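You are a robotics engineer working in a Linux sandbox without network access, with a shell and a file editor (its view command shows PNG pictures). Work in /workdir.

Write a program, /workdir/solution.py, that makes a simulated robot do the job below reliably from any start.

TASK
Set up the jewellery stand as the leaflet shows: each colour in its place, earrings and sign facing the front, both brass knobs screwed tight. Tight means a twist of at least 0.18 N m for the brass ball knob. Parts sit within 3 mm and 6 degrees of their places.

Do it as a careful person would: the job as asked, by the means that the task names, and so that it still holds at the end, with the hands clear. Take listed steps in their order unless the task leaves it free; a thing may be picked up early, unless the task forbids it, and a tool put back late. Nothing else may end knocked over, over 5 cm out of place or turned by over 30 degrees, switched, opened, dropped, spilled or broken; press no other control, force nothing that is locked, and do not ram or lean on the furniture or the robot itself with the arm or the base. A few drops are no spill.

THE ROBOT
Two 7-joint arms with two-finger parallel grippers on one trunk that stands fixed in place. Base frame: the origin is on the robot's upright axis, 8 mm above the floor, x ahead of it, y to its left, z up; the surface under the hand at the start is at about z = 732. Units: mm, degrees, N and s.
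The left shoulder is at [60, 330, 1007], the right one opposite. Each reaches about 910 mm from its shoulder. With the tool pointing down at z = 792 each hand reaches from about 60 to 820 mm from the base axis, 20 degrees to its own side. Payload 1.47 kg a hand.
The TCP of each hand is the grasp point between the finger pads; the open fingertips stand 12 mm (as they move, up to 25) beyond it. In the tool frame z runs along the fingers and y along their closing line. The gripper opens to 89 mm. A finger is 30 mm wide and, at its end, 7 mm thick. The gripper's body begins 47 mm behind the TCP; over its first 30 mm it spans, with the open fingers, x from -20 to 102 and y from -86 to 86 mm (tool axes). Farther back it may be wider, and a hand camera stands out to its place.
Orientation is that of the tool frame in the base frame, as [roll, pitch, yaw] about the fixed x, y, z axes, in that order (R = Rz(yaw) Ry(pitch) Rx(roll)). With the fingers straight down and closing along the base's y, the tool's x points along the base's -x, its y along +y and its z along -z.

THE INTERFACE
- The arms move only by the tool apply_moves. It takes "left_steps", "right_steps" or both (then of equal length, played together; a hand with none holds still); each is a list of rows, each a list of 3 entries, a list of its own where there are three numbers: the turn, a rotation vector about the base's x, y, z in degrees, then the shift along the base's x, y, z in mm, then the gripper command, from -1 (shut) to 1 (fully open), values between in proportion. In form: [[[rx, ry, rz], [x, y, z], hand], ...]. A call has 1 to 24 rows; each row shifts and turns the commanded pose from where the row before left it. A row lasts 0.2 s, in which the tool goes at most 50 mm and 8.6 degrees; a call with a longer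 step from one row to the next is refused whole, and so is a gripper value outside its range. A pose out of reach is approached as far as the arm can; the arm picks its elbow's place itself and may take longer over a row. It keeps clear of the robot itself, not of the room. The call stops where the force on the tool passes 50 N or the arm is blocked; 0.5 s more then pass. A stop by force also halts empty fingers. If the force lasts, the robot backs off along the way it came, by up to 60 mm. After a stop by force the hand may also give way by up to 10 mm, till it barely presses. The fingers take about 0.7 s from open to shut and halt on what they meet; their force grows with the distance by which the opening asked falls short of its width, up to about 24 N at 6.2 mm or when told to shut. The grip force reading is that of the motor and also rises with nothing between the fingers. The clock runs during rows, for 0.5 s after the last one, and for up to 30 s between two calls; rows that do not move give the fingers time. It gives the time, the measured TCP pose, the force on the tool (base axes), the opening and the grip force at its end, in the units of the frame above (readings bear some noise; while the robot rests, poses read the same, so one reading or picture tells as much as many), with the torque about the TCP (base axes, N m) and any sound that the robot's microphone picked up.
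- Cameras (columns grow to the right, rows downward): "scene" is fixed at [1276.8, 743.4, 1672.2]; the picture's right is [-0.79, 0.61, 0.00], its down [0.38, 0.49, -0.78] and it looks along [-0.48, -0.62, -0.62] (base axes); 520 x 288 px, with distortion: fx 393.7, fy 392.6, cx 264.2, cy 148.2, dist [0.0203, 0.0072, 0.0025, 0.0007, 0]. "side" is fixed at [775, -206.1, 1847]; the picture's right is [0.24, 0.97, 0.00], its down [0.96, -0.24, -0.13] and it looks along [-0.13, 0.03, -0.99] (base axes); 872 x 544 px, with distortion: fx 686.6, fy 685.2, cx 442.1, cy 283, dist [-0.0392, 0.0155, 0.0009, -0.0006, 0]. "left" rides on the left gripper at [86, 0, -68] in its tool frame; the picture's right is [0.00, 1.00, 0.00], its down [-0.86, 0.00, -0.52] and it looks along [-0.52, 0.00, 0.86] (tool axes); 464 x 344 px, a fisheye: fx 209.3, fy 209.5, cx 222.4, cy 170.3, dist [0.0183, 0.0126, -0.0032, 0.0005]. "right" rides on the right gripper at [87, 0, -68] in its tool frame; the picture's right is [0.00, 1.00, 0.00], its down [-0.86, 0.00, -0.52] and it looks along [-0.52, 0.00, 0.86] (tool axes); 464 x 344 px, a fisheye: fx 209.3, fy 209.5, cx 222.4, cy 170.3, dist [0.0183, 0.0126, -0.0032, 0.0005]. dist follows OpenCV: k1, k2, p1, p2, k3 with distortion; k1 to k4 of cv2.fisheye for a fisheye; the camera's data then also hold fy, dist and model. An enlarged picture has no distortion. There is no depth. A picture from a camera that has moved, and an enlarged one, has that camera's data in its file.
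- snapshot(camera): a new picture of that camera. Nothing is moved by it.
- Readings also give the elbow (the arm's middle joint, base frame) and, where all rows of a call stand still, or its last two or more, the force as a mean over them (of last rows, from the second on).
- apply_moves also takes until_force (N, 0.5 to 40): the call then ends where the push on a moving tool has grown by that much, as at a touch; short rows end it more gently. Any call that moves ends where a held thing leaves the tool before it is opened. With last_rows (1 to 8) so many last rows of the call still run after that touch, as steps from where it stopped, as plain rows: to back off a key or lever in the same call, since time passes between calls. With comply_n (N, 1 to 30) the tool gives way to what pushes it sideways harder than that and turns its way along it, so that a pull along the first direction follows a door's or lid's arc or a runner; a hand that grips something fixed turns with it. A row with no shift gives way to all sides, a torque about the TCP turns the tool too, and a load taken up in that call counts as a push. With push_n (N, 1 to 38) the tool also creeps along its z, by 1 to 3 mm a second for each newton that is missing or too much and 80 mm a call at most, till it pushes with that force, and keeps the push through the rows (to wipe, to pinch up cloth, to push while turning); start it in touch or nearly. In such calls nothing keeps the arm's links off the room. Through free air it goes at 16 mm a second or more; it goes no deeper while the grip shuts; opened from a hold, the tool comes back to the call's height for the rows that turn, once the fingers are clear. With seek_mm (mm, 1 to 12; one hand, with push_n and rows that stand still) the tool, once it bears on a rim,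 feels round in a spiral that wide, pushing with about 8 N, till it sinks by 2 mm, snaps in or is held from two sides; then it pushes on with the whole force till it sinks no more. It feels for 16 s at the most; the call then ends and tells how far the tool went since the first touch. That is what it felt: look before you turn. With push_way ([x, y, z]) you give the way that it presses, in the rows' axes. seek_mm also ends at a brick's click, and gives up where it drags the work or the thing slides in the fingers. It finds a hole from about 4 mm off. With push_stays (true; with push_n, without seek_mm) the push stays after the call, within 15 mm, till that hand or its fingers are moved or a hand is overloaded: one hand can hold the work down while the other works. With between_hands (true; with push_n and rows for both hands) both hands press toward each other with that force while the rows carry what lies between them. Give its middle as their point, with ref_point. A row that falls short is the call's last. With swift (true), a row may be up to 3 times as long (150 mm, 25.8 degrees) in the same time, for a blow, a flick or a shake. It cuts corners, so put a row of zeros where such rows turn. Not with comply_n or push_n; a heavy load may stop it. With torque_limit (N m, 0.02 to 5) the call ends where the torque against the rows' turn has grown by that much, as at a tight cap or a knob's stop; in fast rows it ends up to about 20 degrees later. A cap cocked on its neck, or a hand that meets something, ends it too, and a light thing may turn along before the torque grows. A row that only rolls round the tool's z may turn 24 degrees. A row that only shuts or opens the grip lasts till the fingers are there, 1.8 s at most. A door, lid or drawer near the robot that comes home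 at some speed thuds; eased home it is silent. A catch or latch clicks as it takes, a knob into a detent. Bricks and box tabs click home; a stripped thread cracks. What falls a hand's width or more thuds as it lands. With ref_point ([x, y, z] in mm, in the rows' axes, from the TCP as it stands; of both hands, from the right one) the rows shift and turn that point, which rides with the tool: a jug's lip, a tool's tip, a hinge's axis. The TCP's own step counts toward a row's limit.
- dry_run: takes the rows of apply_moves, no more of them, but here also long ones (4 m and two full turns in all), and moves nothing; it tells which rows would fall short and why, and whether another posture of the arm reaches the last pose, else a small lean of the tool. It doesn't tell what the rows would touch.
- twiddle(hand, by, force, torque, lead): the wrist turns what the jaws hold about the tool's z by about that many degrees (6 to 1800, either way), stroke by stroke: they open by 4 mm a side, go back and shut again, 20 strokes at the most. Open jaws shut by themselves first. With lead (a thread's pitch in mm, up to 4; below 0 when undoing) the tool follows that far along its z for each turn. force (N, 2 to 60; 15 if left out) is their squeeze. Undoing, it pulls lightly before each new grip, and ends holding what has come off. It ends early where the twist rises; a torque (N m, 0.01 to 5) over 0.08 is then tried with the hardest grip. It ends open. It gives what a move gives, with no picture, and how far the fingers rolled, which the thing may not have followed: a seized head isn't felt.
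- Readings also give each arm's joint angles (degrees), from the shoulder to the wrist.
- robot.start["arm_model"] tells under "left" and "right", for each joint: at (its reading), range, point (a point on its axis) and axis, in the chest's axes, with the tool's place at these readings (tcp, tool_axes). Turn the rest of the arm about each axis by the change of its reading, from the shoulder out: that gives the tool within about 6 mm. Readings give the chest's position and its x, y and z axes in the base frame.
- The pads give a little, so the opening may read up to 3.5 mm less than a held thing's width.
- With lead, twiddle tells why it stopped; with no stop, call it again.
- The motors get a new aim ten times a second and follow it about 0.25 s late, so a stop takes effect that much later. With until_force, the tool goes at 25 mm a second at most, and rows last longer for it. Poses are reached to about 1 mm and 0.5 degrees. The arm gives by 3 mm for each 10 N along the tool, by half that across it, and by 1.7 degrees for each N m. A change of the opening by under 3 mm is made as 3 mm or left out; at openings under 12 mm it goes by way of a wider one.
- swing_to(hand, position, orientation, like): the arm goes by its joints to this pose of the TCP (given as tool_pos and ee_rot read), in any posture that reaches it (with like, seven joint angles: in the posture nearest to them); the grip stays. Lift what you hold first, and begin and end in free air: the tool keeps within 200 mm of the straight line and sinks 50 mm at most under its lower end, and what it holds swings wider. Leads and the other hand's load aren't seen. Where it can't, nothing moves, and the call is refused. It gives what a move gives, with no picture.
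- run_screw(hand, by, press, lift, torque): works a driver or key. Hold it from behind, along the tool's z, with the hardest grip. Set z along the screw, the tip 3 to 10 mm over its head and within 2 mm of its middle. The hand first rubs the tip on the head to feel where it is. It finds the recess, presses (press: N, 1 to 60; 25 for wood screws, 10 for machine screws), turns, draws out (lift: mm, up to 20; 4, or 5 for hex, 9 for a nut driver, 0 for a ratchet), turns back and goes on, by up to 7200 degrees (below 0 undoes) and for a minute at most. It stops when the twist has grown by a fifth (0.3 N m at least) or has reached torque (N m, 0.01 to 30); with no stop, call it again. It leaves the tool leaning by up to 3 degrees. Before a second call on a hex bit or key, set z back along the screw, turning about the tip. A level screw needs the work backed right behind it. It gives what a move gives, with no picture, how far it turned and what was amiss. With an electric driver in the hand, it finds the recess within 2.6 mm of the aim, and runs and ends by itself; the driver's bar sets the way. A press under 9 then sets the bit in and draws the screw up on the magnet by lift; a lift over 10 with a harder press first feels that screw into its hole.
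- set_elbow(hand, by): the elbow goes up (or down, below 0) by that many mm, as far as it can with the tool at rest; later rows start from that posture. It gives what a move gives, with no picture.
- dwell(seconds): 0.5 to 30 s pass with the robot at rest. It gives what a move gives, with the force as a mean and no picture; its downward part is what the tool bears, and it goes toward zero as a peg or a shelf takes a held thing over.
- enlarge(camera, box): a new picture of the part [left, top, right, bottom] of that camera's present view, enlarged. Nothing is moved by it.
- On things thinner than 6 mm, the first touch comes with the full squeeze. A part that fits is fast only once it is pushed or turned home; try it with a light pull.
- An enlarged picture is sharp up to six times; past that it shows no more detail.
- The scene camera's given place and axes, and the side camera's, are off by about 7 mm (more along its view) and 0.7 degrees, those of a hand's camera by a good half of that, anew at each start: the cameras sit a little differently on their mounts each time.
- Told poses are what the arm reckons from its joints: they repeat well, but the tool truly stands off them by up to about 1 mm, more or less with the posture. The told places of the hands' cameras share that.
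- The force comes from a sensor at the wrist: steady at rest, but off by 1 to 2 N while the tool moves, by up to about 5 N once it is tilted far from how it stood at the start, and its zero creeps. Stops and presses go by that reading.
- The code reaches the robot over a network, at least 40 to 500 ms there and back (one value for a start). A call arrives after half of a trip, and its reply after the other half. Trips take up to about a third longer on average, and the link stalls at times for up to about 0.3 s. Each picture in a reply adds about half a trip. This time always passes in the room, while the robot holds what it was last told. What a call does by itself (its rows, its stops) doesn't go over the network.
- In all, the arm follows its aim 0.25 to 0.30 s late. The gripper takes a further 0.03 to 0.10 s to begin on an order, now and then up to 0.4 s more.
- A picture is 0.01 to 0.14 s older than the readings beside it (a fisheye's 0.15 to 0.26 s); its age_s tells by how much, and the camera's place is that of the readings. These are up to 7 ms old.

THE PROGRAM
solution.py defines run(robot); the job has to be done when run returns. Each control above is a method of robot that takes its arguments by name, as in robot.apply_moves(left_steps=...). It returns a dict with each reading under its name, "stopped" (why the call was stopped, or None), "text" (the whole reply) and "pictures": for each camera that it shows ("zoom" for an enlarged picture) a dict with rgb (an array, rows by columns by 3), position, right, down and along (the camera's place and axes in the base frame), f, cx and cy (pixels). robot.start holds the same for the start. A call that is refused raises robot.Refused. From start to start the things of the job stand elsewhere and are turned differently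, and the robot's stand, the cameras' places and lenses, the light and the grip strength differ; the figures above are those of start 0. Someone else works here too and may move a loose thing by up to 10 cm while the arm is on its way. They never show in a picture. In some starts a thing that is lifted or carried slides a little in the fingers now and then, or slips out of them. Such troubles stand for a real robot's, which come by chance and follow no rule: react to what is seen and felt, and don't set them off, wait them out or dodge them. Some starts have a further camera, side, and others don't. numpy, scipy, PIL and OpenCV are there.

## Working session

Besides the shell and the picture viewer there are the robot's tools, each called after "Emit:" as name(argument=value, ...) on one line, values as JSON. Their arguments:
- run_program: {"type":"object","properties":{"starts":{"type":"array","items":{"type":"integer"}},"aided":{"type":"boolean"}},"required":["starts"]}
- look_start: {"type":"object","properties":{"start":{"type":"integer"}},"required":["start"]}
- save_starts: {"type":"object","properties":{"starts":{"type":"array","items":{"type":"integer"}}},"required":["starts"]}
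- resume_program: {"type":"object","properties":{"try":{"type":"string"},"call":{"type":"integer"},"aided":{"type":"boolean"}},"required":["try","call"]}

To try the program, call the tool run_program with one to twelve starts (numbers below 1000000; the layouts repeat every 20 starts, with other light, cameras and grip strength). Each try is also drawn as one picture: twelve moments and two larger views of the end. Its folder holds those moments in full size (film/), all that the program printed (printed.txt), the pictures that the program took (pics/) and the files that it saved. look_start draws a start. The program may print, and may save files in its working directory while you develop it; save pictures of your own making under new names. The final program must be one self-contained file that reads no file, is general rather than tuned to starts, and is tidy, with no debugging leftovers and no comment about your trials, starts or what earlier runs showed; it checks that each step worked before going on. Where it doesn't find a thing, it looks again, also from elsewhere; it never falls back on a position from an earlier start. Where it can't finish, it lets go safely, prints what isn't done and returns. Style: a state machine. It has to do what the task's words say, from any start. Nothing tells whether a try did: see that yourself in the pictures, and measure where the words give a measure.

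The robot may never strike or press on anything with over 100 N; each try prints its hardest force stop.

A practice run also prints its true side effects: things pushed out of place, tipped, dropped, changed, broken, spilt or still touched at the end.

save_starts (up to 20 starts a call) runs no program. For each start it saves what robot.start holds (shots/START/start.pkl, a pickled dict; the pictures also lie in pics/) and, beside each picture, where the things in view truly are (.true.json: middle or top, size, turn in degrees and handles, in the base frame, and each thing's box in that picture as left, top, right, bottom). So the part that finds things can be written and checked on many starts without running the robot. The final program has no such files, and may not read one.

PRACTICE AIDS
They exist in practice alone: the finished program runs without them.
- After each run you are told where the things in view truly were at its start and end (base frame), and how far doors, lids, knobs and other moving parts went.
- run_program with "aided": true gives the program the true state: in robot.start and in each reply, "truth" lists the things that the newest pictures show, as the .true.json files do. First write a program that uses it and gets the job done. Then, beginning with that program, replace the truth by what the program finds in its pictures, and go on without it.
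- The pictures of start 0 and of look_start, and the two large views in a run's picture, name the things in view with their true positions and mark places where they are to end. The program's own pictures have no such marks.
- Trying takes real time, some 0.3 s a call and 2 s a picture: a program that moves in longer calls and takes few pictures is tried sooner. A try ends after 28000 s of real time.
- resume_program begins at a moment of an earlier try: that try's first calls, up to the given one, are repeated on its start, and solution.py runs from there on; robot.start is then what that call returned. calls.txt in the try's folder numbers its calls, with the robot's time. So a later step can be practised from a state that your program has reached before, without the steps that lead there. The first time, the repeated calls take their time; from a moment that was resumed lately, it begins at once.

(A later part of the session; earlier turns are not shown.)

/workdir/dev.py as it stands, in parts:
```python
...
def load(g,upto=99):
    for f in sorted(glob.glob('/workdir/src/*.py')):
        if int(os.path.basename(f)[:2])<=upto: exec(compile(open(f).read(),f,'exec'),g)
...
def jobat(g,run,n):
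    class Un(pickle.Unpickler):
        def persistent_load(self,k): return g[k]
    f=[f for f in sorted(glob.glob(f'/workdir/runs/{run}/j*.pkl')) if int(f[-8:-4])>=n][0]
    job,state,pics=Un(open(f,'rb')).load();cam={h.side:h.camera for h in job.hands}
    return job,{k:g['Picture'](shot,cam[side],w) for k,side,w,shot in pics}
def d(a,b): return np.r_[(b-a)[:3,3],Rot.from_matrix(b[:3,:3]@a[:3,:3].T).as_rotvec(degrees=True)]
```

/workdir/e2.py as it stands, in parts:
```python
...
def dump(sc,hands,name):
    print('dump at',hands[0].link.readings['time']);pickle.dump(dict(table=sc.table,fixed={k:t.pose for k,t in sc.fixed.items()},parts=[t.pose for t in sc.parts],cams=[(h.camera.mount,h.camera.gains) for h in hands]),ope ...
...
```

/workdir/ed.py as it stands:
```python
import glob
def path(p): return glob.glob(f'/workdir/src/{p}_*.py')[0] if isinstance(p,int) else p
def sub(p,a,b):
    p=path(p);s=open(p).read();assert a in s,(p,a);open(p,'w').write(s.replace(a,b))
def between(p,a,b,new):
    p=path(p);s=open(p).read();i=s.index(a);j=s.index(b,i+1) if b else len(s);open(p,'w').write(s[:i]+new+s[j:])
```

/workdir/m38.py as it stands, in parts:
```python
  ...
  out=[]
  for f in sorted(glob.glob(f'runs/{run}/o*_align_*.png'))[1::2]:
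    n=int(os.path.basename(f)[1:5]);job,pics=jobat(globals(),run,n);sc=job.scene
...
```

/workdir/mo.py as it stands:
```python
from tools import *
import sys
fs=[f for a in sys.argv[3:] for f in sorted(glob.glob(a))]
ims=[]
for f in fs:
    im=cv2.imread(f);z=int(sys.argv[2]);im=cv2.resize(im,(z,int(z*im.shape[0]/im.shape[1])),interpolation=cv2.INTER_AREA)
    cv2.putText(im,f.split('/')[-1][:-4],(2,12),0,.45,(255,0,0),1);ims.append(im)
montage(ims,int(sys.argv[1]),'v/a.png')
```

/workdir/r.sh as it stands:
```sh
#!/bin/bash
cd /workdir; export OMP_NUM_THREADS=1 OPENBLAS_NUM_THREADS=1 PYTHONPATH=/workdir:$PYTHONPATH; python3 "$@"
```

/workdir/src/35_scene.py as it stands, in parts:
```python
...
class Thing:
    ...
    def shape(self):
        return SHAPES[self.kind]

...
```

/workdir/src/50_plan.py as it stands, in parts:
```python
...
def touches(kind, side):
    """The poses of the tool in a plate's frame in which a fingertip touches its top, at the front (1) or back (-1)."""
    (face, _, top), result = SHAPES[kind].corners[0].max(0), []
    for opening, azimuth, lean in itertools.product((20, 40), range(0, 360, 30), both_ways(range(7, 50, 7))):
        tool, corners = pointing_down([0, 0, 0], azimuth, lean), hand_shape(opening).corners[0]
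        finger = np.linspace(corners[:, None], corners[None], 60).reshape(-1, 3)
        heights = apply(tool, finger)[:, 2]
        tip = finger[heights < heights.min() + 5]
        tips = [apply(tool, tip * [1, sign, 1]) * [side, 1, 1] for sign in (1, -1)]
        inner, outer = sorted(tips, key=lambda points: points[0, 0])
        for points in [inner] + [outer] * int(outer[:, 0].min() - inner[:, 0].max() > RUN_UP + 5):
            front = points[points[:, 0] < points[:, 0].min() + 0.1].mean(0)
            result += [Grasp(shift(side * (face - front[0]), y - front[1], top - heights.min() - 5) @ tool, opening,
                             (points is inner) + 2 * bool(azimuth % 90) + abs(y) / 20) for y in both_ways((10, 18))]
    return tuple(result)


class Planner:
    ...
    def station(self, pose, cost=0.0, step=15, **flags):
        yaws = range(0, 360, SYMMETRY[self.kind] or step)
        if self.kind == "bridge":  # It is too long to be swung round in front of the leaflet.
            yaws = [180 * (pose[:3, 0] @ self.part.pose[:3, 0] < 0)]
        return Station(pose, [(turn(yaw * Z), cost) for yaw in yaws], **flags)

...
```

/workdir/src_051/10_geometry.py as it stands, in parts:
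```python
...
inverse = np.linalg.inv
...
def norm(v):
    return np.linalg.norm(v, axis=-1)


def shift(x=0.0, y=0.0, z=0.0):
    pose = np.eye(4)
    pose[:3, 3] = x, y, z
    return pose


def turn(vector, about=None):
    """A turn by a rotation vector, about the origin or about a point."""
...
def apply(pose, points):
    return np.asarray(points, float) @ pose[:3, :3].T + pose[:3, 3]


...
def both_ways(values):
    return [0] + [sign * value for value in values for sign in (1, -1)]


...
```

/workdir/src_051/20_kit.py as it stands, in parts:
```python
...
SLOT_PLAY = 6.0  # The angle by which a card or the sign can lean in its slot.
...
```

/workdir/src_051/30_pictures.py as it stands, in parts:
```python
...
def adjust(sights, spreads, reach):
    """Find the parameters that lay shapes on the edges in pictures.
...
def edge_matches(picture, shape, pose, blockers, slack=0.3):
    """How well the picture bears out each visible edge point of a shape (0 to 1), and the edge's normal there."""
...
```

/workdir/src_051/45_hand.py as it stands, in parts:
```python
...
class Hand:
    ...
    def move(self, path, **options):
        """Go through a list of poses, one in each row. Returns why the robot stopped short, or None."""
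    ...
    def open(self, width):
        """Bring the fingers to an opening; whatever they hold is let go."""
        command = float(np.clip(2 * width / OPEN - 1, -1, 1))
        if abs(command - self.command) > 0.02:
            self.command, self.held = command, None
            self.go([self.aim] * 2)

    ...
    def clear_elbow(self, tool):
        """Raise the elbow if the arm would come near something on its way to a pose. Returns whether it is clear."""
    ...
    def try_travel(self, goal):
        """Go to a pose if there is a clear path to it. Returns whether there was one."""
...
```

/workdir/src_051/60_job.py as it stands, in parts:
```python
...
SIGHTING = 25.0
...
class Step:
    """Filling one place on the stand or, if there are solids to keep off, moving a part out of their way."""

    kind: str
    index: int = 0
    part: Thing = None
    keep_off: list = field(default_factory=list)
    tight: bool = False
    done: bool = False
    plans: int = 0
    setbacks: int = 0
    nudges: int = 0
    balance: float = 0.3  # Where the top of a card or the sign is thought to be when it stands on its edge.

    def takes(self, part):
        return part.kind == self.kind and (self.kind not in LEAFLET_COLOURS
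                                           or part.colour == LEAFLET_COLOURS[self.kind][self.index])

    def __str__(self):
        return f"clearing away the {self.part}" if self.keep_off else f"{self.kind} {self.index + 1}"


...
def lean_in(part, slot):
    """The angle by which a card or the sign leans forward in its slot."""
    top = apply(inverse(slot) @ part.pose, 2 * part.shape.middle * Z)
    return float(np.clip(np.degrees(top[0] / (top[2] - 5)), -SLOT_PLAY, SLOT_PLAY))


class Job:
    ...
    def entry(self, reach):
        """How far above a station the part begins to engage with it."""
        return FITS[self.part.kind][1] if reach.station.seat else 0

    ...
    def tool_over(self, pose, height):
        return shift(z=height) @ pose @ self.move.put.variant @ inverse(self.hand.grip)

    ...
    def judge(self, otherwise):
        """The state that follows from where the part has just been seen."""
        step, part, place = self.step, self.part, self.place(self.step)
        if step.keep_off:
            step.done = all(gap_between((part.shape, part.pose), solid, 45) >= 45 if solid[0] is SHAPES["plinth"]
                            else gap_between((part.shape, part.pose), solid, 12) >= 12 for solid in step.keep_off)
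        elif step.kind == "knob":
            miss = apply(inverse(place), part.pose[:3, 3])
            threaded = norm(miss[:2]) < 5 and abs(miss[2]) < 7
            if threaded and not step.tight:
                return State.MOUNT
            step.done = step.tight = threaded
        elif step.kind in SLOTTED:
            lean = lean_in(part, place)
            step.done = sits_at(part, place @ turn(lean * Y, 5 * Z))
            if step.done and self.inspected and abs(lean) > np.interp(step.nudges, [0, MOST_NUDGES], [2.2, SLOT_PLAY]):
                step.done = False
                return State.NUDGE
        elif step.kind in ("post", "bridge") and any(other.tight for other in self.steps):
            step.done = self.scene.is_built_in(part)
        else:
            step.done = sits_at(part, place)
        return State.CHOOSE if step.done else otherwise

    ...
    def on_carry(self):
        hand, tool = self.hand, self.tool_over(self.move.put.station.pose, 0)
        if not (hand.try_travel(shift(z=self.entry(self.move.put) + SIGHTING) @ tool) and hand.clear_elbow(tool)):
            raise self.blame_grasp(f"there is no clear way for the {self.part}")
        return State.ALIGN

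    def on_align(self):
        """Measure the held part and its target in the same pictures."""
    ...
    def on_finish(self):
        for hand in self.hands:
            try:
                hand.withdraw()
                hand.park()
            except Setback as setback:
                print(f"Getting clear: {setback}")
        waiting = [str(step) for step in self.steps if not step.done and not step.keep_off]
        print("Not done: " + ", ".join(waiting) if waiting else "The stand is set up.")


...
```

```bash
cd /workdir && cat > /tmp/e.py <<'E'
from ed import *
sub(50,"itertools.product((20, 40), range(0, 360, 30), both_ways(range(7, 50, 7)))","itertools.product((20, 40), range(0, 360, 15), both_ways(range(4, 50, 4)))")
sub(50,"abs(y) / 20) for y in both_ways((10, 18))]","abs(y) / 20) for y in both_ways((10, 17, 21))]")
sub(60,"""    nudges: int = 0
""","""    nudges: int = 0
    lean: float = 0.0
""")
sub(60,"""            lean = lean_in(part, place)
            step.done = sits""","""            step.lean = lean = lean_in(part, place)
            step.done = sits""")
sub(60,"""        waiting = [str(step) for step in self.steps if not step.done and not step.keep_off]
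""","""        waiting = [str(step) for step in self.steps if not step.done and not step.keep_off]
        waiting += [f"straightening {step}" for step in self.steps if step.done and abs(step.lean) > SLOT_PLAY - 1]
""")
E
PYTHONPATH=. python3 /tmp/e.py; time ./r.sh m68.py 6 106 2 12 17 11 0; grep -n "sign" runs/057_start311/log.txt | head -70 | cut -c1-190
```

```text
6 [744.0, 31.0, 759.0] 99.0 r20/6 l36/2 l32/6 l28/6 l12/6 l24/6 l24/6 l16/6
106 [744.0, 31.0, 750.0] 99.0 r20/6 l20/4 l32/6 l28/6 l12/6 l24/6 l24/6 l16/6
2 [734.0, -105.0, 754.0] 88.0 r 4/6 r20/6 r12/6 r24/6 l24/6 r28/5 l32/6 r28/6
12 [731.0, 106.0, 747.0] 90.0 l20/6 l28/6 l12/6 l24/6 l 8/6 l24/6 l20/6 l12/6
17 [715.0, 22.0, 761.0] 101.0 r12/6 l28/6 l12/6 l24/6 l 8/6 l 8/6 l16/6 l 8/6
11 [641.0, -117.0, 747.0] -106.0 l 8/6 r 4/6 r 4/6 r16/6 r 0/6 r 4/6 r 0/6 r 0/6
0 [666.0, -87.0, 744.0] 88.0 r 0/6 r 4/6 r 0/6 r 8/6 r 4/6 l24/6 l20/6 l12/6
205:831 locate_sign0 black sign [771.5 271.7 770. ] tilt 1 [0.2 0.2 0. ] 2s
206:831 plan_sign0 left cost 15.1 GRASP goal lean 20/19 tilt 0 19 19 0s
207:839 grasp_sign0 2.7 25.1 [-0.5 -1.5 -1.7] 0s
209:843 align_sign0 0s
213:852 seat_sign0 CARRY [-4.7  0.3 36.2  1.6 -1.3 -0.2] [ 1.  -0.9 -1.2] 0s
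217:861 seat_sign0 CARRY [-1.3  2.5 37.5 -1.2  1.1 -0.6] [ 1.1 -1.4 -1.3] 0s
219:864 align_sign0 0s
224:872 seat_sign0 RELEASE [-5.1  2.2 30.8 -1.9 -4.4  2. ] [ 0.1 -0.4  6.7] 0s
225:   fit find_in black sign 0.25 [-1.5 -3.2  0.1 -1.6 -5.3  0.1]
226:875 verify_sign0 False [0. 0. 0.] [ 0. -0. -0.] lean -0.0 [('pink', 6), ('blue', 6), ('yell', 6)] 1s
227:884 locate_sign0 black sign [ 540.1 -183.7  764.5] tilt 90 [10.6 11.3 14.6] 6s
228:884 plan_sign0 left cost 15.1 GRASP [785.7 238.3 756.5] lean 0/0 tilt 90 74 74 10s
230:897 grasp_sign0 58.1 27.7 [ 0.4 -1.1 -1.6] 0s
232:902 set_down_sign0 0s
233:912 locate_sign0 black sign [774.6 260.4 756.5] tilt 90 [-0.8 -0.8  0. ] 7s
234:912 plan_sign0 left cost 29.6 GRASP [772.6 272.6 744. ] lean 61/29 tilt 0 74 74 1s
236:921 grasp_sign0 58.1 27.8 [ 2.8 -2.8  0.2] 0s
239:927 seat_sign0 RELEASE [ 1.  -0.1 -0.5 -0.1 -1.  -0.2] [-1.9 -1.6  6.2] 0s
240:935 locate_sign0 black sign [771.4 272.5 770. ] tilt 0 [-1.6  0.4  0. ] 2s
241:935 plan_sign0 left cost 15.0 GRASP goal lean 19/19 tilt 0 19 19 0s
242:942 grasp_sign0 2.7 24.7 [-0.7 -1.5 -2. ] 0s
244:946 align_sign0 0s
249:956 seat_sign0 CARRY [-1.3  1.6 43.2 -0.8 -0.3  0. ] [ 1.9 -1.1 -1.3] 0s
251:959 align_sign0 0s
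256:967 seat_sign0 RELEASE [-1.3  0.8 24.2 -1.7 -1.4 -0.3] [ 2.1 -1.6  5.6] 0s
257:   fit find_in black sign 0.70 [ 2.5 -0.4  0.4  0.1 -2.2 -0.2]
258:970 verify_sign0 False [ 0.  0. -0.] [0. 0. 0.] lean 0.0 [('pink', 6), ('blue', 6), ('yell', 6)] 1s
259:982 locate_sign0 black sign [ 532.4 -184.8  764.5] tilt 90 [ 3.   9.6 14.7] 14s
260:982 plan_sign0 SETBACK the black sign is taking many moves
261:982 recover_sign0 0s
262:986 locate_sign0 black sign [ 532.4 -184.6  764.5] tilt 90 [ 0.   0.2 -0. ] 6s
263:986 plan_sign0 left cost 14.9 GRASP [545.8 259.9 740.5] lean 0/0 tilt 90 74 74 12s
265:999 grasp_sign0 58.1 27.3 [ 0.3 -1.4 -1.7] 0s
267:1003 set_down_sign0 0s
268:1010 locate_sign0 black sign [553.1 284.9 740.5] tilt 90 [0.1 0.  0. ] 7s
269:1010 plan_sign0 left cost 28.4 GRASP [772.9 272.1 744. ] lean 61/29 tilt 0 74 74 1s
271:1020 grasp_sign0 58.1 27.7 [ 4.9 -1.9 -0.4] 0s
273:1025 align_sign0 0s
276:1030 seat_sign0 RELEASE [ 0.6 -0.5 -0.5 -0.2 -1.2 -0. ] [-1.7 -2.3  5.9] 0s
277:1038 locate_sign0 black sign [768.5 272.7 770. ] tilt 3 [-2.   0.2  0. ] 2s
278:1038 plan_sign0 left cost 14.1 GRASP goal lean 13/13 tilt 0 19 19 0s
279:1045 grasp_sign0 2.7 24.5 [-0.4 -1.5 -1.7] 0s
282:1051 seat_sign0 RELEASE [ 0.2  0.5 -0.   0.3  0.3  0.1] [ 1.7 -2.3  5.1] 0s
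283:   fit find_in black sign 0.82 [-0.3 -0.5  0.3 -0.8  0.9 -0.1]
284:1054 verify_sign0 True [-0.2  0.1  0.3] [ 1.1 -0.7 -0.1] lean -0.6 [('pink', 6), ('blue', 6), ('yell', 6)] 1s
300:   fit find_in black sign 0.61 [ 0.3  0.9 -0.4  1.   0.3 -0.2]
301:1062 inspect_sign0 8s
314:1145 locate_sign0 black sign [ 554.7 -201.4  776. ] tilt 1 [ 1.5  1.2 -0. ] 3s
330:   fit find_in black sign 0.62 [ 0.7  1.3 -0.5  1.2  0.  -0.6]
331:1152 inspect_sign0 8s
335:1168 locate_sign0 black sign [ 554.5 -201.3  776.1] tilt 1 [-0.6 -0.6  0. ] 2s
336:1168 inspect_sign0 0s
337:1171 finish_sign0 0s
real	2m46.164s
user	2m38.118s
sys	0m4.021s
```

```bash
cd /workdir && sed -n 205,225p runs/057_start311/log.txt | cut -c1-190; sed -n 242,257p runs/057_start311/log.txt | cut -c1-190; sed -n 279,282p runs/057_start311/log.txt | cut -c1-190; ls runs/057_start311/o*align_sign*; python3 mo.py 4 380 $(ls runs/057_start311/o*align_sign* | awk 'NR%2==1' | head -12)
```

```text
831 locate_sign0 black sign [771.5 271.7 770. ] tilt 1 [0.2 0.2 0. ] 2s
831 plan_sign0 left cost 15.1 GRASP goal lean 20/19 tilt 0 19 19 0s
839 grasp_sign0 2.7 25.1 [-0.5 -1.5 -1.7] 0s
   regrip True [ 3.7  1.1 -3.  -0.9  4.2 -0.2] sup 0.76
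843 align_sign0 0s
   regrip False [ 0.6  0.1  0.4 -0.4 -0.1 -0.9] sup 0.67
   press [-1.4 -1.2 -0.7] [-0.6 -1.3  6.2]
   press [-0.9  0.  -0.2] [ 1.2 -2.6  5.4]
852 seat_sign0 CARRY [-4.7  0.3 36.2  1.6 -1.3 -0.2] [ 1.  -0.9 -1.2] 0s
   regrip False [-0.2  0.6 -0.4 -1.5 -0.1 -0.5] sup 0.66
   press [ 0.3  1.  -0.8] [ 1.4 -0.6  5.9]
   press [ 0.1  0.6 -0.4] [1.1 0.8 6.5]
861 seat_sign0 CARRY [-1.3  2.5 37.5 -1.2  1.1 -0.6] [ 1.1 -1.4 -1.3] 0s
   regrip True [ 7.4  1.1 -3.  -1.7 -2.3 -0.4] sup 0.62
864 align_sign0 0s
   regrip True [  7.    1.2 -10.7  -1.5   2.   -0.6] sup 0.65
   press [-7.   1.4 -0.7] [-1.1 -1.5  4.3]
   press [-0.8  0.5 -0.1] [ 0.6 -2.6  4.6]
   press [ 0.8 -0.3  0.1] [ 0.1 -0.4  6.7]
872 seat_sign0 RELEASE [-5.1  2.2 30.8 -1.9 -4.4  2. ] [ 0.1 -0.4  6.7] 0s
   fit find_in black sign 0.25 [-1.5 -3.2  0.1 -1.6 -5.3  0.1]
942 grasp_sign0 2.7 24.7 [-0.7 -1.5 -2. ] 0s
   regrip True [ 8.8  1.1 -6.4 -0.6 -2.6 -0.1] sup 0.79
946 align_sign0 0s
   regrip False [-0.3 -0.1  0.3 -0.5 -0.2  0.3] sup 0.64
   press [-0.5  1.4  0.4] [0.5 0.2 6.5]
   press [-0.8 -0.1  0.1] [ 1.5 -0.4  6.6]
   press [ 0.2 -0.4 -0.1] [ 2.4 -1.6  5.3]
956 seat_sign0 CARRY [-1.3  1.6 43.2 -0.8 -0.3  0. ] [ 1.9 -1.1 -1.3] 0s
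   regrip True [ 3.6  1.5  2.  -0.6 -2.3 -0.1] sup 0.69
959 align_sign0 0s
   regrip False [ 2.1  1.3 -0.4 -0.3  0.7 -0.3] sup 0.88
   press [-1.3  1.8  0.2] [ 1.6 -0.3  5.4]
   press [-0.2  0.1  0.1] [ 1.8 -1.8  6.1]
   press [-0.1 -0.6 -0.1] [ 2.1 -1.6  5.6]
967 seat_sign0 RELEASE [-1.3  0.8 24.2 -1.7 -1.4 -0.3] [ 2.1 -1.6  5.6] 0s
   fit find_in black sign 0.70 [ 2.5 -0.4  0.4  0.1 -2.2 -0.2]
1045 grasp_sign0 2.7 24.5 [-0.4 -1.5 -1.7] 0s
   regrip False [-0.5  0.8  0.1 -0.7 -0.5 -0.4] sup 0.76
   press [ -0.1   0.4 -15.4] [ 1.7 -2.3  5.1]
1051 seat_sign0 RELEASE [ 0.2  0.5 -0.   0.3  0.3  0.1] [ 1.7 -2.3  5.1] 0s
runs/057_start311/o0842_align_sign0.png
runs/057_start311/o0843_align_sign0.png
runs/057_start311/o0845_align_sign0.png
runs/057_start311/o0846_align_sign0.png
runs/057_start311/o0854_align_sign0.png
runs/057_start311/o0855_align_sign0.png
runs/057_start311/o0863_align_sign0.png
runs/057_start311/o0864_align_sign0.png
runs/057_start311/o0866_align_sign0.png
runs/057_start311/o0867_align_sign0.png
runs/057_start311/o0900_align_sign0.png
runs/057_start311/o0901_align_sign0.png
runs/057_start311/o0924_align_sign0.png
runs/057_start311/o0925_align_sign0.png
runs/057_start311/o0945_align_sign0.png
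runs/057_start311/o0946_align_sign0.png
runs/057_start311/o0948_align_sign0.png
runs/057_start311/o0949_align_sign0.png
runs/057_start311/o0958_align_sign0.png
runs/057_start311/o0959_align_sign0.png
runs/057_start311/o0961_align_sign0.png
runs/057_start311/o0962_align_sign0.png
runs/057_start311/o1001_align_sign0.png
runs/057_start311/o1002_align_sign0.png
runs/057_start311/o1024_align_sign0.png
runs/057_start311/o1025_align_sign0.png
runs/057_start311/o1027_align_sign0.png
runs/057_start311/o1028_align_sign0.png
runs/057_start311/o1048_align_sign0.png
runs/057_start311/o1049_align_sign0.png
```

View /workdir/v/a.png

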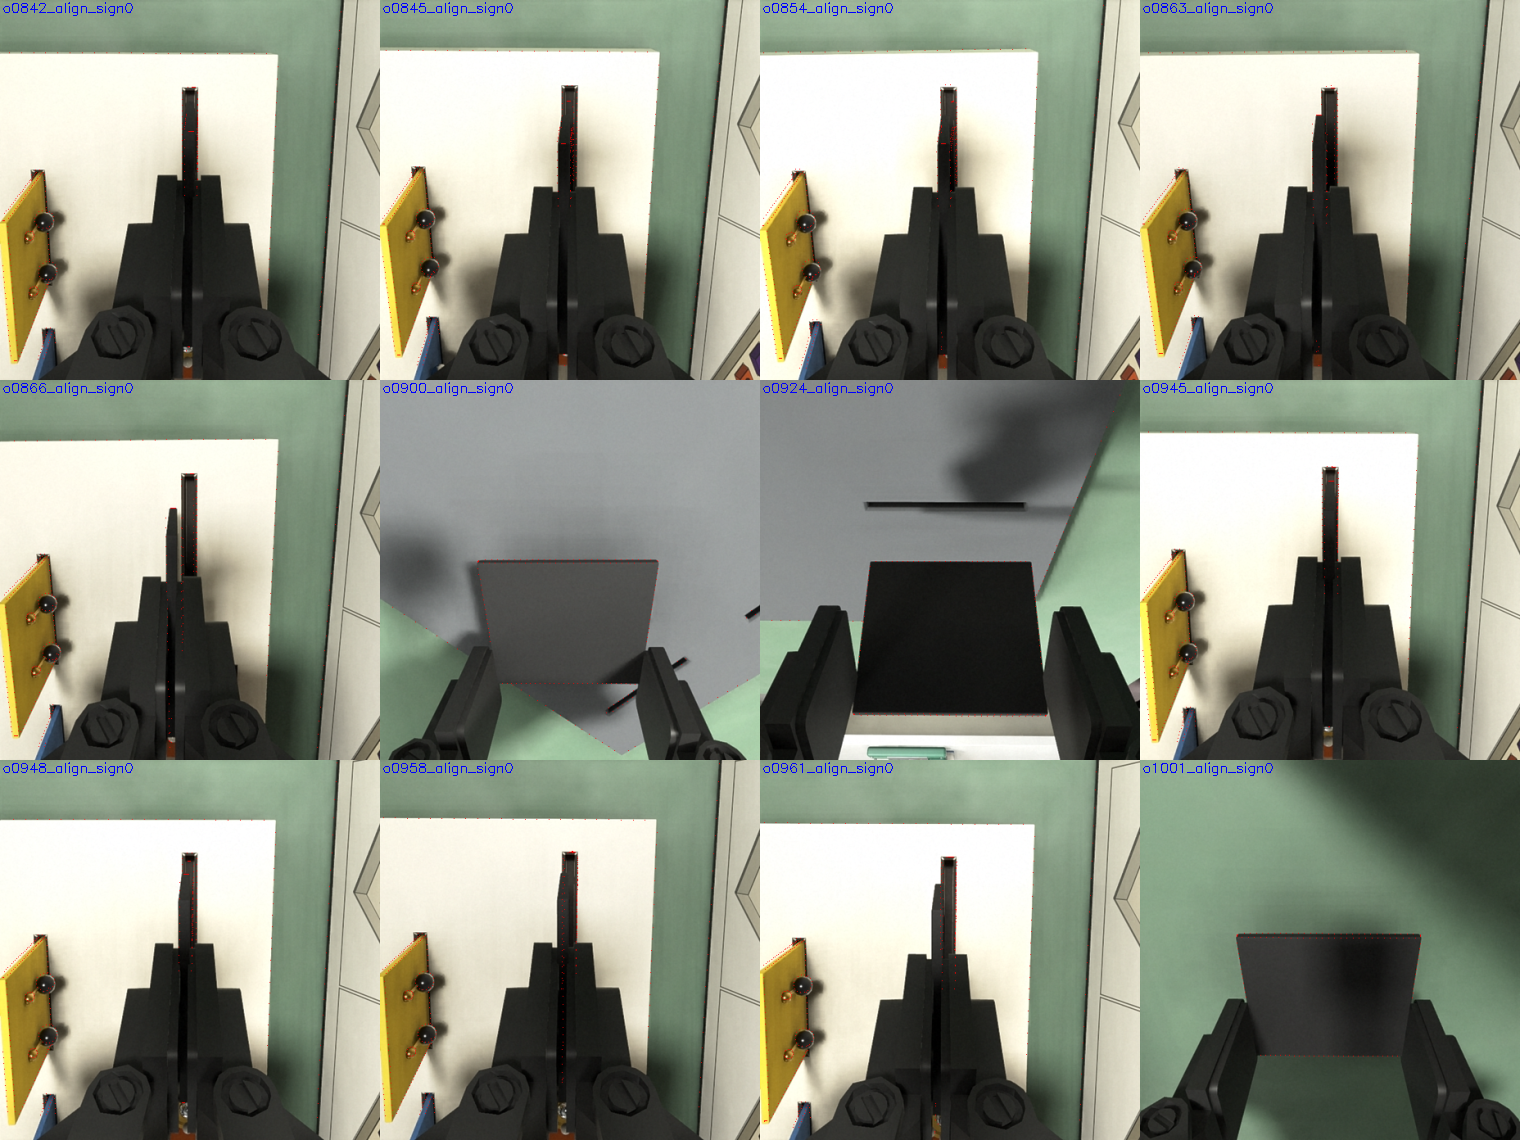

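```bash
cd /workdir && cat > /tmp/e.py <<'E'
from ed import *
sub(60,"""        hand, tool = self.hand, self.tool_over(self.move.put.station.pose, 0)
        if not (hand.try_travel(shift(z=self.entry(self.move.put) + SIGHTING) @ tool) and hand.clear_elbow(tool)):
""","""        hand, tool = self.hand, self.tool_over(self.move.put.station.pose, 0)
        edge_on = self.part.kind == "sign" and hand.width < 10  # Right over its dark slot, it could not be made out.
        sightings = [shift(z=self.entry(self.move.put) + SIGHTING) @ tool @ shift(y=aside)
                     for aside in ((10, -10, 0) if edge_on else (0,))]
        if not (any(map(hand.try_travel, sightings)) and hand.clear_elbow(tool)):
""")
E
PYTHONPATH=. python3 /tmp/e.py
cat > m70.py <<'E'
from dev import *
load(globals())
class Un(pickle.Unpickler):
    def persistent_load(self,k): return globals()[k]
out=[]
for run in sorted(sum((glob.glob('runs/'+a) for a in sys.argv[2:]),[])):
    run=os.path.basename(run);js=sorted(int(f[-8:-4]) for f in glob.glob(f'runs/{run}/j*.pkl'))
    if not js: continue
    ns=sorted(int(os.path.basename(f)[1:5]) for f in glob.glob(f'runs/{run}/o*_align_*.png'))[::2]
    for n in ns:
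        try:
            job,_=jobat(globals(),run,max(j for j in js if j<n));j2,pics=jobat(globals(),run,n);picture=pics[n]
        except Exception as e: print(run,n,'ERR',repr(e));continue
        self=job.hand
        if not self.held: continue
        part, tool, solids = self.held, self.tool, self.scene.solids(self.held);m=shift(*part.shape.middle)
        def fitted(tilt, reach, spreads):
            def pose_of(values): return tool @ shift(*values[:3]) @ turn(values[3:] + tilt * Y, 15 * Z) @ self.grip
            return pose_of(adjust([(picture, part.shape, pose_of, solids)], spreads, reach))
        snug = fitted(0, 2.5, [0.3, 0.3, 0.3, 1, 0.15, 1])
        slid = [fitted(tilt, reach, [6, 1, 6, 1, 8, 1]) for tilt in both_ways((8, 16, 26)) for reach in (4, 10)]
        rows=[]
        for pose in [snug,*slid]:
            ma,no=edge_matches(picture,part.shape,pose,solids)
            way = norm(apply(pose, part.shape.cloud) - apply(snug, part.shape.cloud)).max()
            rows.append((way,ma.sum()/max(len(ma),1),ma@no[:,1]**2,(no[:,1]**2).sum(),d(self.grip@m,inverse(tool)@pose@m),pose))
        out.append((run,n,part.kind,tool[2,0],rows))
pickle.dump(out,open(sys.argv[1],'wb'));print(len(out))
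E
(timeout 570 ./r.sh m70.py /tmp/a.pkl '057*' '052*' > o0.txt 2>&1 &); time timeout 570 ./r.sh m70.py /tmp/b.pkl '049*' '050*' > o1.txt 2>&1; tail -3 o0.txt o1.txt
```

```text
real	1m41.891s
user	1m36.327s
sys	0m0.667s
tail: option used in invalid context -- 3
```

```bash
cd /workdir && sleep 20; tail -n 3 o0.txt o1.txt; cat > m71.py <<'E'
from dev import *
out=pickle.load(open('/tmp/a.pkl','rb'))+pickle.load(open('/tmp/b.pkl','rb'))
def pick(rows,p): return int(np.argmax([np.interp(r[0],[0,1.5,30],[1,.75,.35])*r[1]**p*r[2] for r in rows]))
print(len(out))
for run,n,kind,cx,rows in out:
    ks=[pick(rows,p) for p in(1,2,3)]
    if max(np.abs(rows[k][4]-rows[ks[0]][4]).max() for k in ks)>1.5:
        print(run,n,kind,'%.2f'%cx)
        for k in dict.fromkeys([0]+ks): r=rows[k];print('    ',[p+1 for p in range(3) if ks[p]==k],k,'way %.1f mean %.2f across %.1f/%.1f'%r[:4],np.round(r[4],1))
E
./r.sh m71.py
```

```text
==> o0.txt <==
177

==> o1.txt <==
246
423
057_start306 348 knob 0.29
     [1, 2] 0 way 0.0 mean 0.76 across 64.7/81.1 [-0.5  0.1  0.4  0.2 -0.1  0.1]
     [3] 12 way 2.1 mean 0.83 across 69.4/81.0 [-1.8  0.1  2.  -0.1 -0.1 -0. ]
057_start306 618 ring 0.12
     [1] 0 way 0.0 mean 0.83 across 58.6/70.0 [-0.2  0.   1.2  0.1  0.2  0.1]
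     [2, 3] 8 way 2.1 mean 0.93 across 66.7/70.1 [-1.6  0.1  2.7  0.1  0.1  0. ]
057_start308 136 post 0.12
     [1] 0 way 0.0 mean 0.75 across 11.2/23.9 [-0.  -0.4  0.2  0.1 -0.  -0.2]
     [2, 3] 6 way 2.5 mean 0.78 across 14.2/28.6 [-1.3 -0.4  2.3  0.1  0.1 -0.1]
057_start311 863 sign 0.25
     [] 0 way 0.0 mean 0.56 across 3.1/27.1 [ 0.  -0.7 -0.1  1.9 -0.   1. ]
     [1, 2] 2 way 9.4 mean 0.62 across 20.0/26.0 [ 7.4  1.1 -3.  -1.7 -2.3 -0.4]
     [3] 13 way 16.2 mean 0.75 across 14.0/17.0 [  1.6  -0.8  -6.    1.8 -15.8   1.4]
057_start311 866 sign 0.30
     [] 0 way 0.0 mean 0.52 across 7.0/24.0 [ 0.2 -0.6  0.2  1.4 -0.  -0.1]
     [1, 2] 2 way 14.6 mean 0.65 across 24.1/24.1 [  7.    1.2 -10.7  -1.5   2.   -0.6]
     [3] 5 way 19.2 mean 0.79 across 15.0/18.0 [ -8.8  -0.6   2.    0.8 -15.1   0.4]
057_start312 95 post -0.73
     [] 0 way 0.0 mean 0.67 across 9.2/12.0 [-0.   0.3  0.3 -0.2 -0.  -0.5]
     [1] 5 way 7.8 mean 0.72 across 13.8/30.0 [-1.7  0.4  1.   0.2 -6.4 -0.4]
     [2, 3] 6 way 3.3 mean 0.88 across 10.0/12.0 [-2.3  0.3  2.3  0.2  0.2 -0.4]
057_start312 116 post -0.64
     [1, 2] 0 way 0.0 mean 0.73 across 12.6/30.0 [-0.  -0.  -0.1  0.1  0.   0.1]
     [3] 5 way 4.1 mean 0.90 across 11.4/12.0 [-0.   0.   0.4  0.1  4.  -0. ]
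049_start101 144 card 0.12
     [1] 0 way 0.0 mean 0.70 across 15.7/34.2 [-0.1  0.  -0.1 -1.1  0.1  0.9]
     [2, 3] 4 way 16.2 mean 0.76 across 25.7/40.1 [ 7.8 -0.3  2.1 -0.1 11.8  0.4]
049_start105 115 card -0.62
     [1] 0 way 0.0 mean 0.79 across 81.7/101.8 [-0.9  0.6  0.8 -1.1  0.2  2.5]
     [2, 3] 2 way 3.1 mean 0.91 across 85.3/95.9 [-2.6  0.2  2.7 -1.7  0.2  1.8]
049_start105 303 card 0.80
     [1] 0 way 0.0 mean 0.83 across 71.8/82.5 [ 0.2  0.2  0.2 -0.4 -0.1  0.1]
     [2, 3] 4 way 4.4 mean 0.95 across 85.9/89.7 [ 0.6  0.3  2.6 -0.   3.2  0.3]
049_start105 312 card 0.80
     [1] 0 way 0.0 mean 0.81 across 77.8/95.0 [-0.2  2.5 -0.1 -3.  -0.1 -2.6]
     [2, 3] 2 way 6.2 mean 0.94 across 87.0/91.5 [-2.8  1.1  3.4 -0.9  0.5 -1.1]
049_start107 344 sign 0.65
     [1, 2] 0 way 0.0 mean 0.64 across 109.0/178.0 [-0.2 -0.1  0.1 -0.5  0.  -0.3]
     [3] 6 way 2.7 mean 0.77 across 94.6/128.1 [-1.6 -0.8  0.5  0.7 -2.  -0.7]
049_start110 97 card -0.76
     [1] 0 way 0.0 mean 0.44 across 12.5/36.2 [ 1.  -0.1  0.3 -0.3  0.1 -1.3]
     [2, 3] 4 way 10.0 mean 0.53 across 15.4/27.4 [ 3.7 -0.3 -8.4 -0.4  1.5 -1.6]
049_start110 394 sign 0.60
     [1, 2] 0 way 0.0 mean 0.84 across 47.0/52.0 [-0.7  0.1  0.7 -0.1 -0.  -0.4]
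     [3] 3 way 2.1 mean 0.95 across 48.4/52.0 [-0.8  0.2  1.2  0.1 -2.8 -0.1]
050_start92 213 knob 0.12
     [1] 0 way 0.0 mean 0.67 across 59.5/84.3 [-0.1  0.   0.8 -0.1 -0.2  0.1]
     [2, 3] 2 way 2.7 mean 0.79 across 69.0/83.6 [-1.8  0.1  2.9 -0.3 -0.2 -0. ]
050_start92 446 cone 0.45
     [1] 0 way 0.0 mean 0.66 across 36.8/49.4 [-0.3 -0.2 -0.  -0.2  0.   0.1]
     [2, 3] 3 way 2.7 mean 0.72 across 44.0/49.6 [-2.1 -0.1  1.8 -0.2  0.4 -0.1]
050_start92 516 cone 0.12
     [1] 0 way 0.0 mean 0.60 across 34.4/49.1 [1.2 0.  0.9 0.1 0.  0. ]
     [2, 3] 2 way 2.8 mean 0.66 across 41.7/49.4 [-0.4  0.1  3.   0.   0.5  0. ]
050_start95 462 cone 0.00
     [1] 0 way 0.0 mean 0.65 across 39.3/52.0 [ 1.1 -0.4  1.  -0.3 -0.1  0. ]
     [2, 3] 9 way 2.7 mean 0.72 across 45.9/52.6 [-0.5 -0.5  3.  -0.3  0.2  0. ]
050_start95 633 card 0.32
     [] 0 way 0.0 mean 0.59 across 22.2/38.6 [-0.3  0.5 -0.  -0.6 -0.3  0.1]
     [1] 1 way 1.6 mean 0.76 across 28.5/39.3 [-0.9  0.2  1.2  0.  -0.5 -0. ]
     [2, 3] 6 way 9.5 mean 0.83 across 28.7/40.2 [-4.2  0.2  5.6 -0.1 -4.6  0.1]
```

```bash
cd /workdir && cat > m71.py <<'E'
from dev import *
out=pickle.load(open('/tmp/a.pkl','rb'))+pickle.load(open('/tmp/b.pkl','rb'))
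def pick(rows,p): return int(np.argmax([np.interp(r[0],[0,1.5,30],[1,.75,.35])*r[1]*r[2]/(r[3]+1)**p for r in rows]))
print(len(out))
for run,n,kind,cx,rows in out:
    ks=[pick(rows,p) for p in(0,.3,.5)]
    if max(np.abs(rows[k][4]-rows[ks[0]][4]).max() for k in ks)>1.5 or (kind=='post' and (ks[0] or cx<-.5)):
        print(run,n,kind,'%.2f'%cx)
        for k in dict.fromkeys([0]+ks): r=rows[k];print('    ',[p for p in range(3) if ks[p]==k],k,'way %.1f mean %.2f across %.1f/%.1f'%r[:4],np.round(r[4],1))
E
./r.sh m71.py; grep -n "post" runs/057_start312/log.txt | head -40 | cut -c1-150
```

```text
423
057_start308 111 post 0.12
     [] 0 way 0.0 mean 0.79 across 12.7/24.0 [-0.1 -0.1  0.1  0.  -0.1  0.1]
     [0, 1, 2] 10 way 0.7 mean 0.84 across 15.6/24.0 [-0.5 -0.1  0.3  0.  -0.3  0.1]
057_start312 95 post -0.73
     [] 0 way 0.0 mean 0.67 across 9.2/12.0 [-0.   0.3  0.3 -0.2 -0.  -0.5]
     [0] 5 way 7.8 mean 0.72 across 13.8/30.0 [-1.7  0.4  1.   0.2 -6.4 -0.4]
     [1, 2] 6 way 3.3 mean 0.88 across 10.0/12.0 [-2.3  0.3  2.3  0.2  0.2 -0.4]
057_start312 98 post -0.65
     [] 0 way 0.0 mean 0.67 across 8.1/24.0 [-0.  -0.4 -0.1  0.   0.   0.1]
     [0, 1, 2] 13 way 2.5 mean 0.83 across 22.0/30.0 [ 1.9 -0.6 -0.7 -0.3 -0.5  0.5]
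057_start312 107 post -0.64
     [0, 1, 2] 0 way 0.0 mean 0.76 across 16.7/30.0 [-0.4  0.1 -0.5  0.1 -0.   0. ]
057_start312 116 post -0.64
     [0] 0 way 0.0 mean 0.73 across 12.6/30.0 [-0.  -0.  -0.1  0.1  0.   0.1]
     [1, 2] 5 way 4.1 mean 0.90 across 11.4/12.0 [-0.   0.   0.4  0.1  4.  -0. ]
057_start312 126 post -0.64
     [0, 1, 2] 0 way 0.0 mean 0.88 across 23.6/24.0 [ 0.4 -0.   0.4  0.1  0.  -0.1]
057_start312 135 post -0.65
     [0, 1, 2] 0 way 0.0 mean 0.93 across 23.8/24.0 [ 0.  -0.  -0.1  0.   0.  -0. ]
057_start312 144 post -0.64
     [0, 1, 2] 0 way 0.0 mean 0.91 across 23.7/24.0 [-0.1 -0.  -0.1  0.   0.  -0. ]
057_start312 153 post -0.65
     [0, 1, 2] 0 way 0.0 mean 0.92 across 23.7/24.0 [ 0.1  0.1  0.  -0.   0.   0.1]
057_start312 189 post -0.80
     [] 0 way 0.0 mean 0.57 across 2.0/12.1 [-0.  -0.1  0.1  0.1 -0.   0.1]
     [0, 1, 2] 8 way 7.2 mean 0.88 across 11.9/12.0 [-3.2 -0.   2.9 -0.   3.2 -0.1]
057_start312 192 post -0.83
     [0, 1, 2] 0 way 0.0 mean 0.88 across 10.1/12.0 [-0.2  0.  -0.3 -0.  -0.  -0. ]
057_start312 213 post -0.68
     [] 0 way 0.0 mean 0.57 across 6.6/12.0 [ 0.1 -0.2  0.3  0.4 -0.  -0.4]
     [0, 1, 2] 6 way 3.8 mean 0.83 across 10.1/12.0 [-2.6 -0.3  2.5  0.3  0.4 -0.4]
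057_start312 216 post -0.68
     [0, 1, 2] 0 way 0.0 mean 0.87 across 10.2/12.0 [-0.1  0.3 -0.1 -0.4 -0.  -0.3]
057_start313 109 post 0.12
     [2] 0 way 0.0 mean 0.74 across 11.2/25.0 [-0.2 -0.   0.   0.1 -0.1 -0.1]
     [0] 6 way 2.2 mean 0.76 across 15.0/27.6 [-1.3  0.   1.9  0.1 -0.2 -0.2]
     [1] 2 way 3.4 mean 0.80 across 14.5/26.0 [-2.2  0.1  2.3  0.2  0.6 -0.3]
057_start314 88 post -0.00
     [] 0 way 0.0 mean 0.72 across 7.9/19.3 [ 0.1  0.2 -0.   0.3  0.   0.1]
     [0, 1, 2] 1 way 1.2 mean 0.80 across 14.4/19.3 [ 0.2  0.2 -0.6  0.3 -0.9  0. ]
049_start110 97 card -0.76
     [0] 0 way 0.0 mean 0.44 across 12.5/36.2 [ 1.  -0.1  0.3 -0.3  0.1 -1.3]
     [1, 2] 4 way 10.0 mean 0.53 across 15.4/27.4 [ 3.7 -0.3 -8.4 -0.4  1.5 -1.6]
049_start110 191 card -0.66
     [] 0 way 0.0 mean 0.83 across 42.2/51.7 [-0.2  0.2  0.4  0.3 -0.  -0. ]
     [0, 1] 10 way 7.8 mean 0.87 across 71.5/75.4 [ 2.1  0.  -1.  -0.4 -8.8 -0.1]
     [2] 6 way 1.1 mean 0.92 across 48.4/51.1 [-0.5  0.1  0.8 -0.3  0.5 -0.3]
050_start92 96 post -0.73
     [] 0 way 0.0 mean 0.60 across 2.0/12.0 [-0.   0.2  0.  -0.2 -0.   0.2]
     [0, 1, 2] 6 way 2.8 mean 0.82 across 9.3/12.0 [-2.1  0.4  1.  -0.   0.5 -0. ]
050_start92 123 post 0.12
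     [1, 2] 0 way 0.0 mean 0.74 across 10.6/26.0 [ 0.1  0.5  0.2 -0.4  0.1  0.2]
     [0] 6 way 2.4 mean 0.77 across 14.3/29.6 [-1.1  0.5  2.2 -0.4  0.3  0. ]
050_start92 213 knob 0.12
     [0] 0 way 0.0 mean 0.67 across 59.5/84.3 [-0.1  0.   0.8 -0.1 -0.2  0.1]
     [1, 2] 2 way 2.7 mean 0.79 across 69.0/83.6 [-1.8  0.1  2.9 -0.3 -0.2 -0. ]
050_start93 65 post 0.12
     [] 0 way 0.0 mean 0.78 across 12.6/28.4 [-0.1 -0.1  0.   0.2 -0.1 -0.1]
     [0, 1, 2] 6 way 1.0 mean 0.78 across 15.4/28.3 [ 0.3 -0.1  0.2  0.2 -0.7 -0.1]
050_start93 87 post -0.00
     [] 0 way 0.0 mean 0.81 across 10.2/19.2 [ 0.1  0.2  0.4 -0.3 -0.1  0.1]
     [0, 1, 2] 2 way 1.7 mean 0.81 across 14.4/19.2 [-0.2  0.2  1.8 -0.3 -0.8  0.1]
050_start93 109 post 0.12
     [] 0 way 0.0 mean 0.79 across 13.1/28.4 [-0.1  0.   0.1 -0.2 -0.1  0. ]
     [0, 1, 2] 5 way 1.6 mean 0.83 across 17.2/28.4 [-0.7  0.   1.5 -0.1 -0.3  0.1]
050_start93 867 sign 0.73
     [1, 2] 0 way 0.0 mean 0.87 across 88.7/92.3 [-0.3 -0.1  0.2  0.2 -0.1  0.3]
     [0] 4 way 6.9 mean 0.92 across 141.3/144.0 [ 1.9  0.   2.8 -0.1  7.4  0.1]
050_start95 85 post -0.00
     [] 0 way 0.0 mean 0.70 across 10.0/20.2 [-0.1 -0.2  0.2 -0.3 -0.1  0. ]
     [0, 1, 2] 6 way 4.6 mean 0.79 across 12.9/20.3 [-2.9 -0.1  3.1 -0.5  0.6 -0.4]
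050_start95 88 post -0.01
     [] 0 way 0.0 mean 0.78 across 12.4/20.3 [-0.1 -0.1 -0.1  0.  -0.  -0.4]
     [0, 1, 2] 5 way 1.4 mean 0.86 across 16.0/20.3 [ 0.  -0.3 -1.1  0.3  0.5 -0.2]
050_start97 65 post 0.29
     [] 0 way 0.0 mean 0.54 across 4.2/27.7 [-0.2 -0.2 -0.2  0.4  0.   0. ]
     [0, 1, 2] 5 way 6.8 mean 0.82 across 17.2/27.8 [-1.9 -0.2  6.3  0.4 -0.4 -0.1]
050_start99 506 cone 0.00
     [1, 2] 0 way 0.0 mean 0.56 across 32.5/50.8 [-0.2  0.1 -0.1 -0.6 -0.   0. ]
     [0] 1 way 5.2 mean 0.63 across 41.5/52.0 [-3.1  0.3  3.6 -0.5  1.3  0. ]
1:49 survey_post0 730.4747658660126 [730.7 105.8 742.5] [ 0.5 -0.7  6.1  0.4 -0.1 -0.3  0.2  0.4  0.1] [-0.8 -0.3 -1.1 -0.1  0.1  0.  -0.2 -0.4 -0.1] 
8:85 locate_post1 gold post [ 694.6 -336.3  787.8] tilt 0 [-0.7  0.6  0. ] 2s
9:85 plan_post1 right cost 8.0 GRASP goal lean 47/47 tilt 0 30 30 0s
10:92 grasp_post1 14.0 28.2 [-0.8 -0.2  0.9] 0s
12:96 align_post1 0s
16:105 seat_post1 CARRY [-0.2  0.2 37.1 -0.1  0.5 -0. ] [ 0.   0.6 -0.8] 0s
20:114 seat_post1 CARRY [-0.8  0.6 36.7 -0.   0.9  0.1] [ 0.5  0.5 -0.8] 0s
24:123 seat_post1 SETBACK the gold post does not go into its place
25:123 recover_post1 0s
29:133 seat_post1 CARRY [ 0.2 -0.1 36.9 -0.   0.6  0.2] [ 0.  -0.1  0.4] 0s
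33:142 seat_post1 CARRY [-0.7 -0.4 36.8 -0.2  0.5 -0.3] [ 0.  -0.3  0.6] 0s
37:151 seat_post1 CARRY [ 0.1 -0.3 37.2 -0.1  0.   0.2] [-0.1 -0.1  0.6] 0s
41:160 seat_post1 SETBACK the gold post does not go into its place
42:163 recover_post1 0s
43:175 locate_post1 gold post [ 693.6 -385.5  750. ] tilt 108 [ 6.5  1.2 21.1] 10s
44:175 plan_post1 right cost 13.2 GRASP [665.9 -17.  740. ] lean 55/53 tilt 0 30 30 0s
45:186 grasp_post1 14.0 27.8 [ 0.6  0.8 -0.9] 0s
47:190 align_post1 0s
50:195 seat_post1 RELEASE [-0.1 -0.5  1.8  0.6 -0.1  0. ] [0.7 0.3 4.6] 0s
51:202 locate_post1 gold post [ 695.  -336.6  787.8] tilt 0 [ 0.2 -0.2  0. ] 2s
52:202 plan_post1 right cost 8.4 GRASP goal lean 43/43 tilt 0 30 30 0s
53:210 grasp_post1 14.4 27.8 [ 0.7  0.3 -1.2] 0s
55:214 align_post1 0s
58:219 seat_post1 RELEASE [0.2 0.6 0.  1.3 0.  0.2] [-0.2  0.8  4.4] 0s
59:   fit find_in gold post 0.72 [ 0.2  2.5 -0.2 -0.3 -0.2  0.7]
60:222 verify_post1 True [ 0.   2.8 -0.2] [-0.4  0.  90.7] lean -0.1 [('pink', 1), ('blue', 1), ('yell', 1)] 0s
61:227 locate_post0 gold post [ 689.5 -276.4  787.8] tilt 0 [-1.2 -0.5 -0. ] 1s
62:227 plan_post0 right cost 0.3 GRASP goal lean 0/0 tilt 0 30 30 0s
63:234 grasp_post0 14.0 27.9 [ 0.9 -0.2 -0.8] 0s
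66:239 seat_post0 RELEASE [-0.1  0.   0.5 -0.1 -0.  -0.1] [ 0.3 -0.4  5. ] 0s
67:   fit find_in gold post 0.77 [-0.6  0.   0.   0.   0.  -1.4]
68:242 verify_post0 True [-0.6  0.   0. ] [ 0.   0.  -1.4] lean -0.3 [('pink', 1), ('blue', 1), ('yell', 1)] 0s
99:   fit true_place post [0. 0. 0. 0. 0. 0.] sup [0. 0.] free [0. 0. 0. 0. 0. 0.]
118:   fit true_place post [-1.1 -0.8 -0.   0.   0.  -0.1] sup [69. 55.] free [ 0.9  0.6  5.2 -1.5  2.7 -2.2]
```

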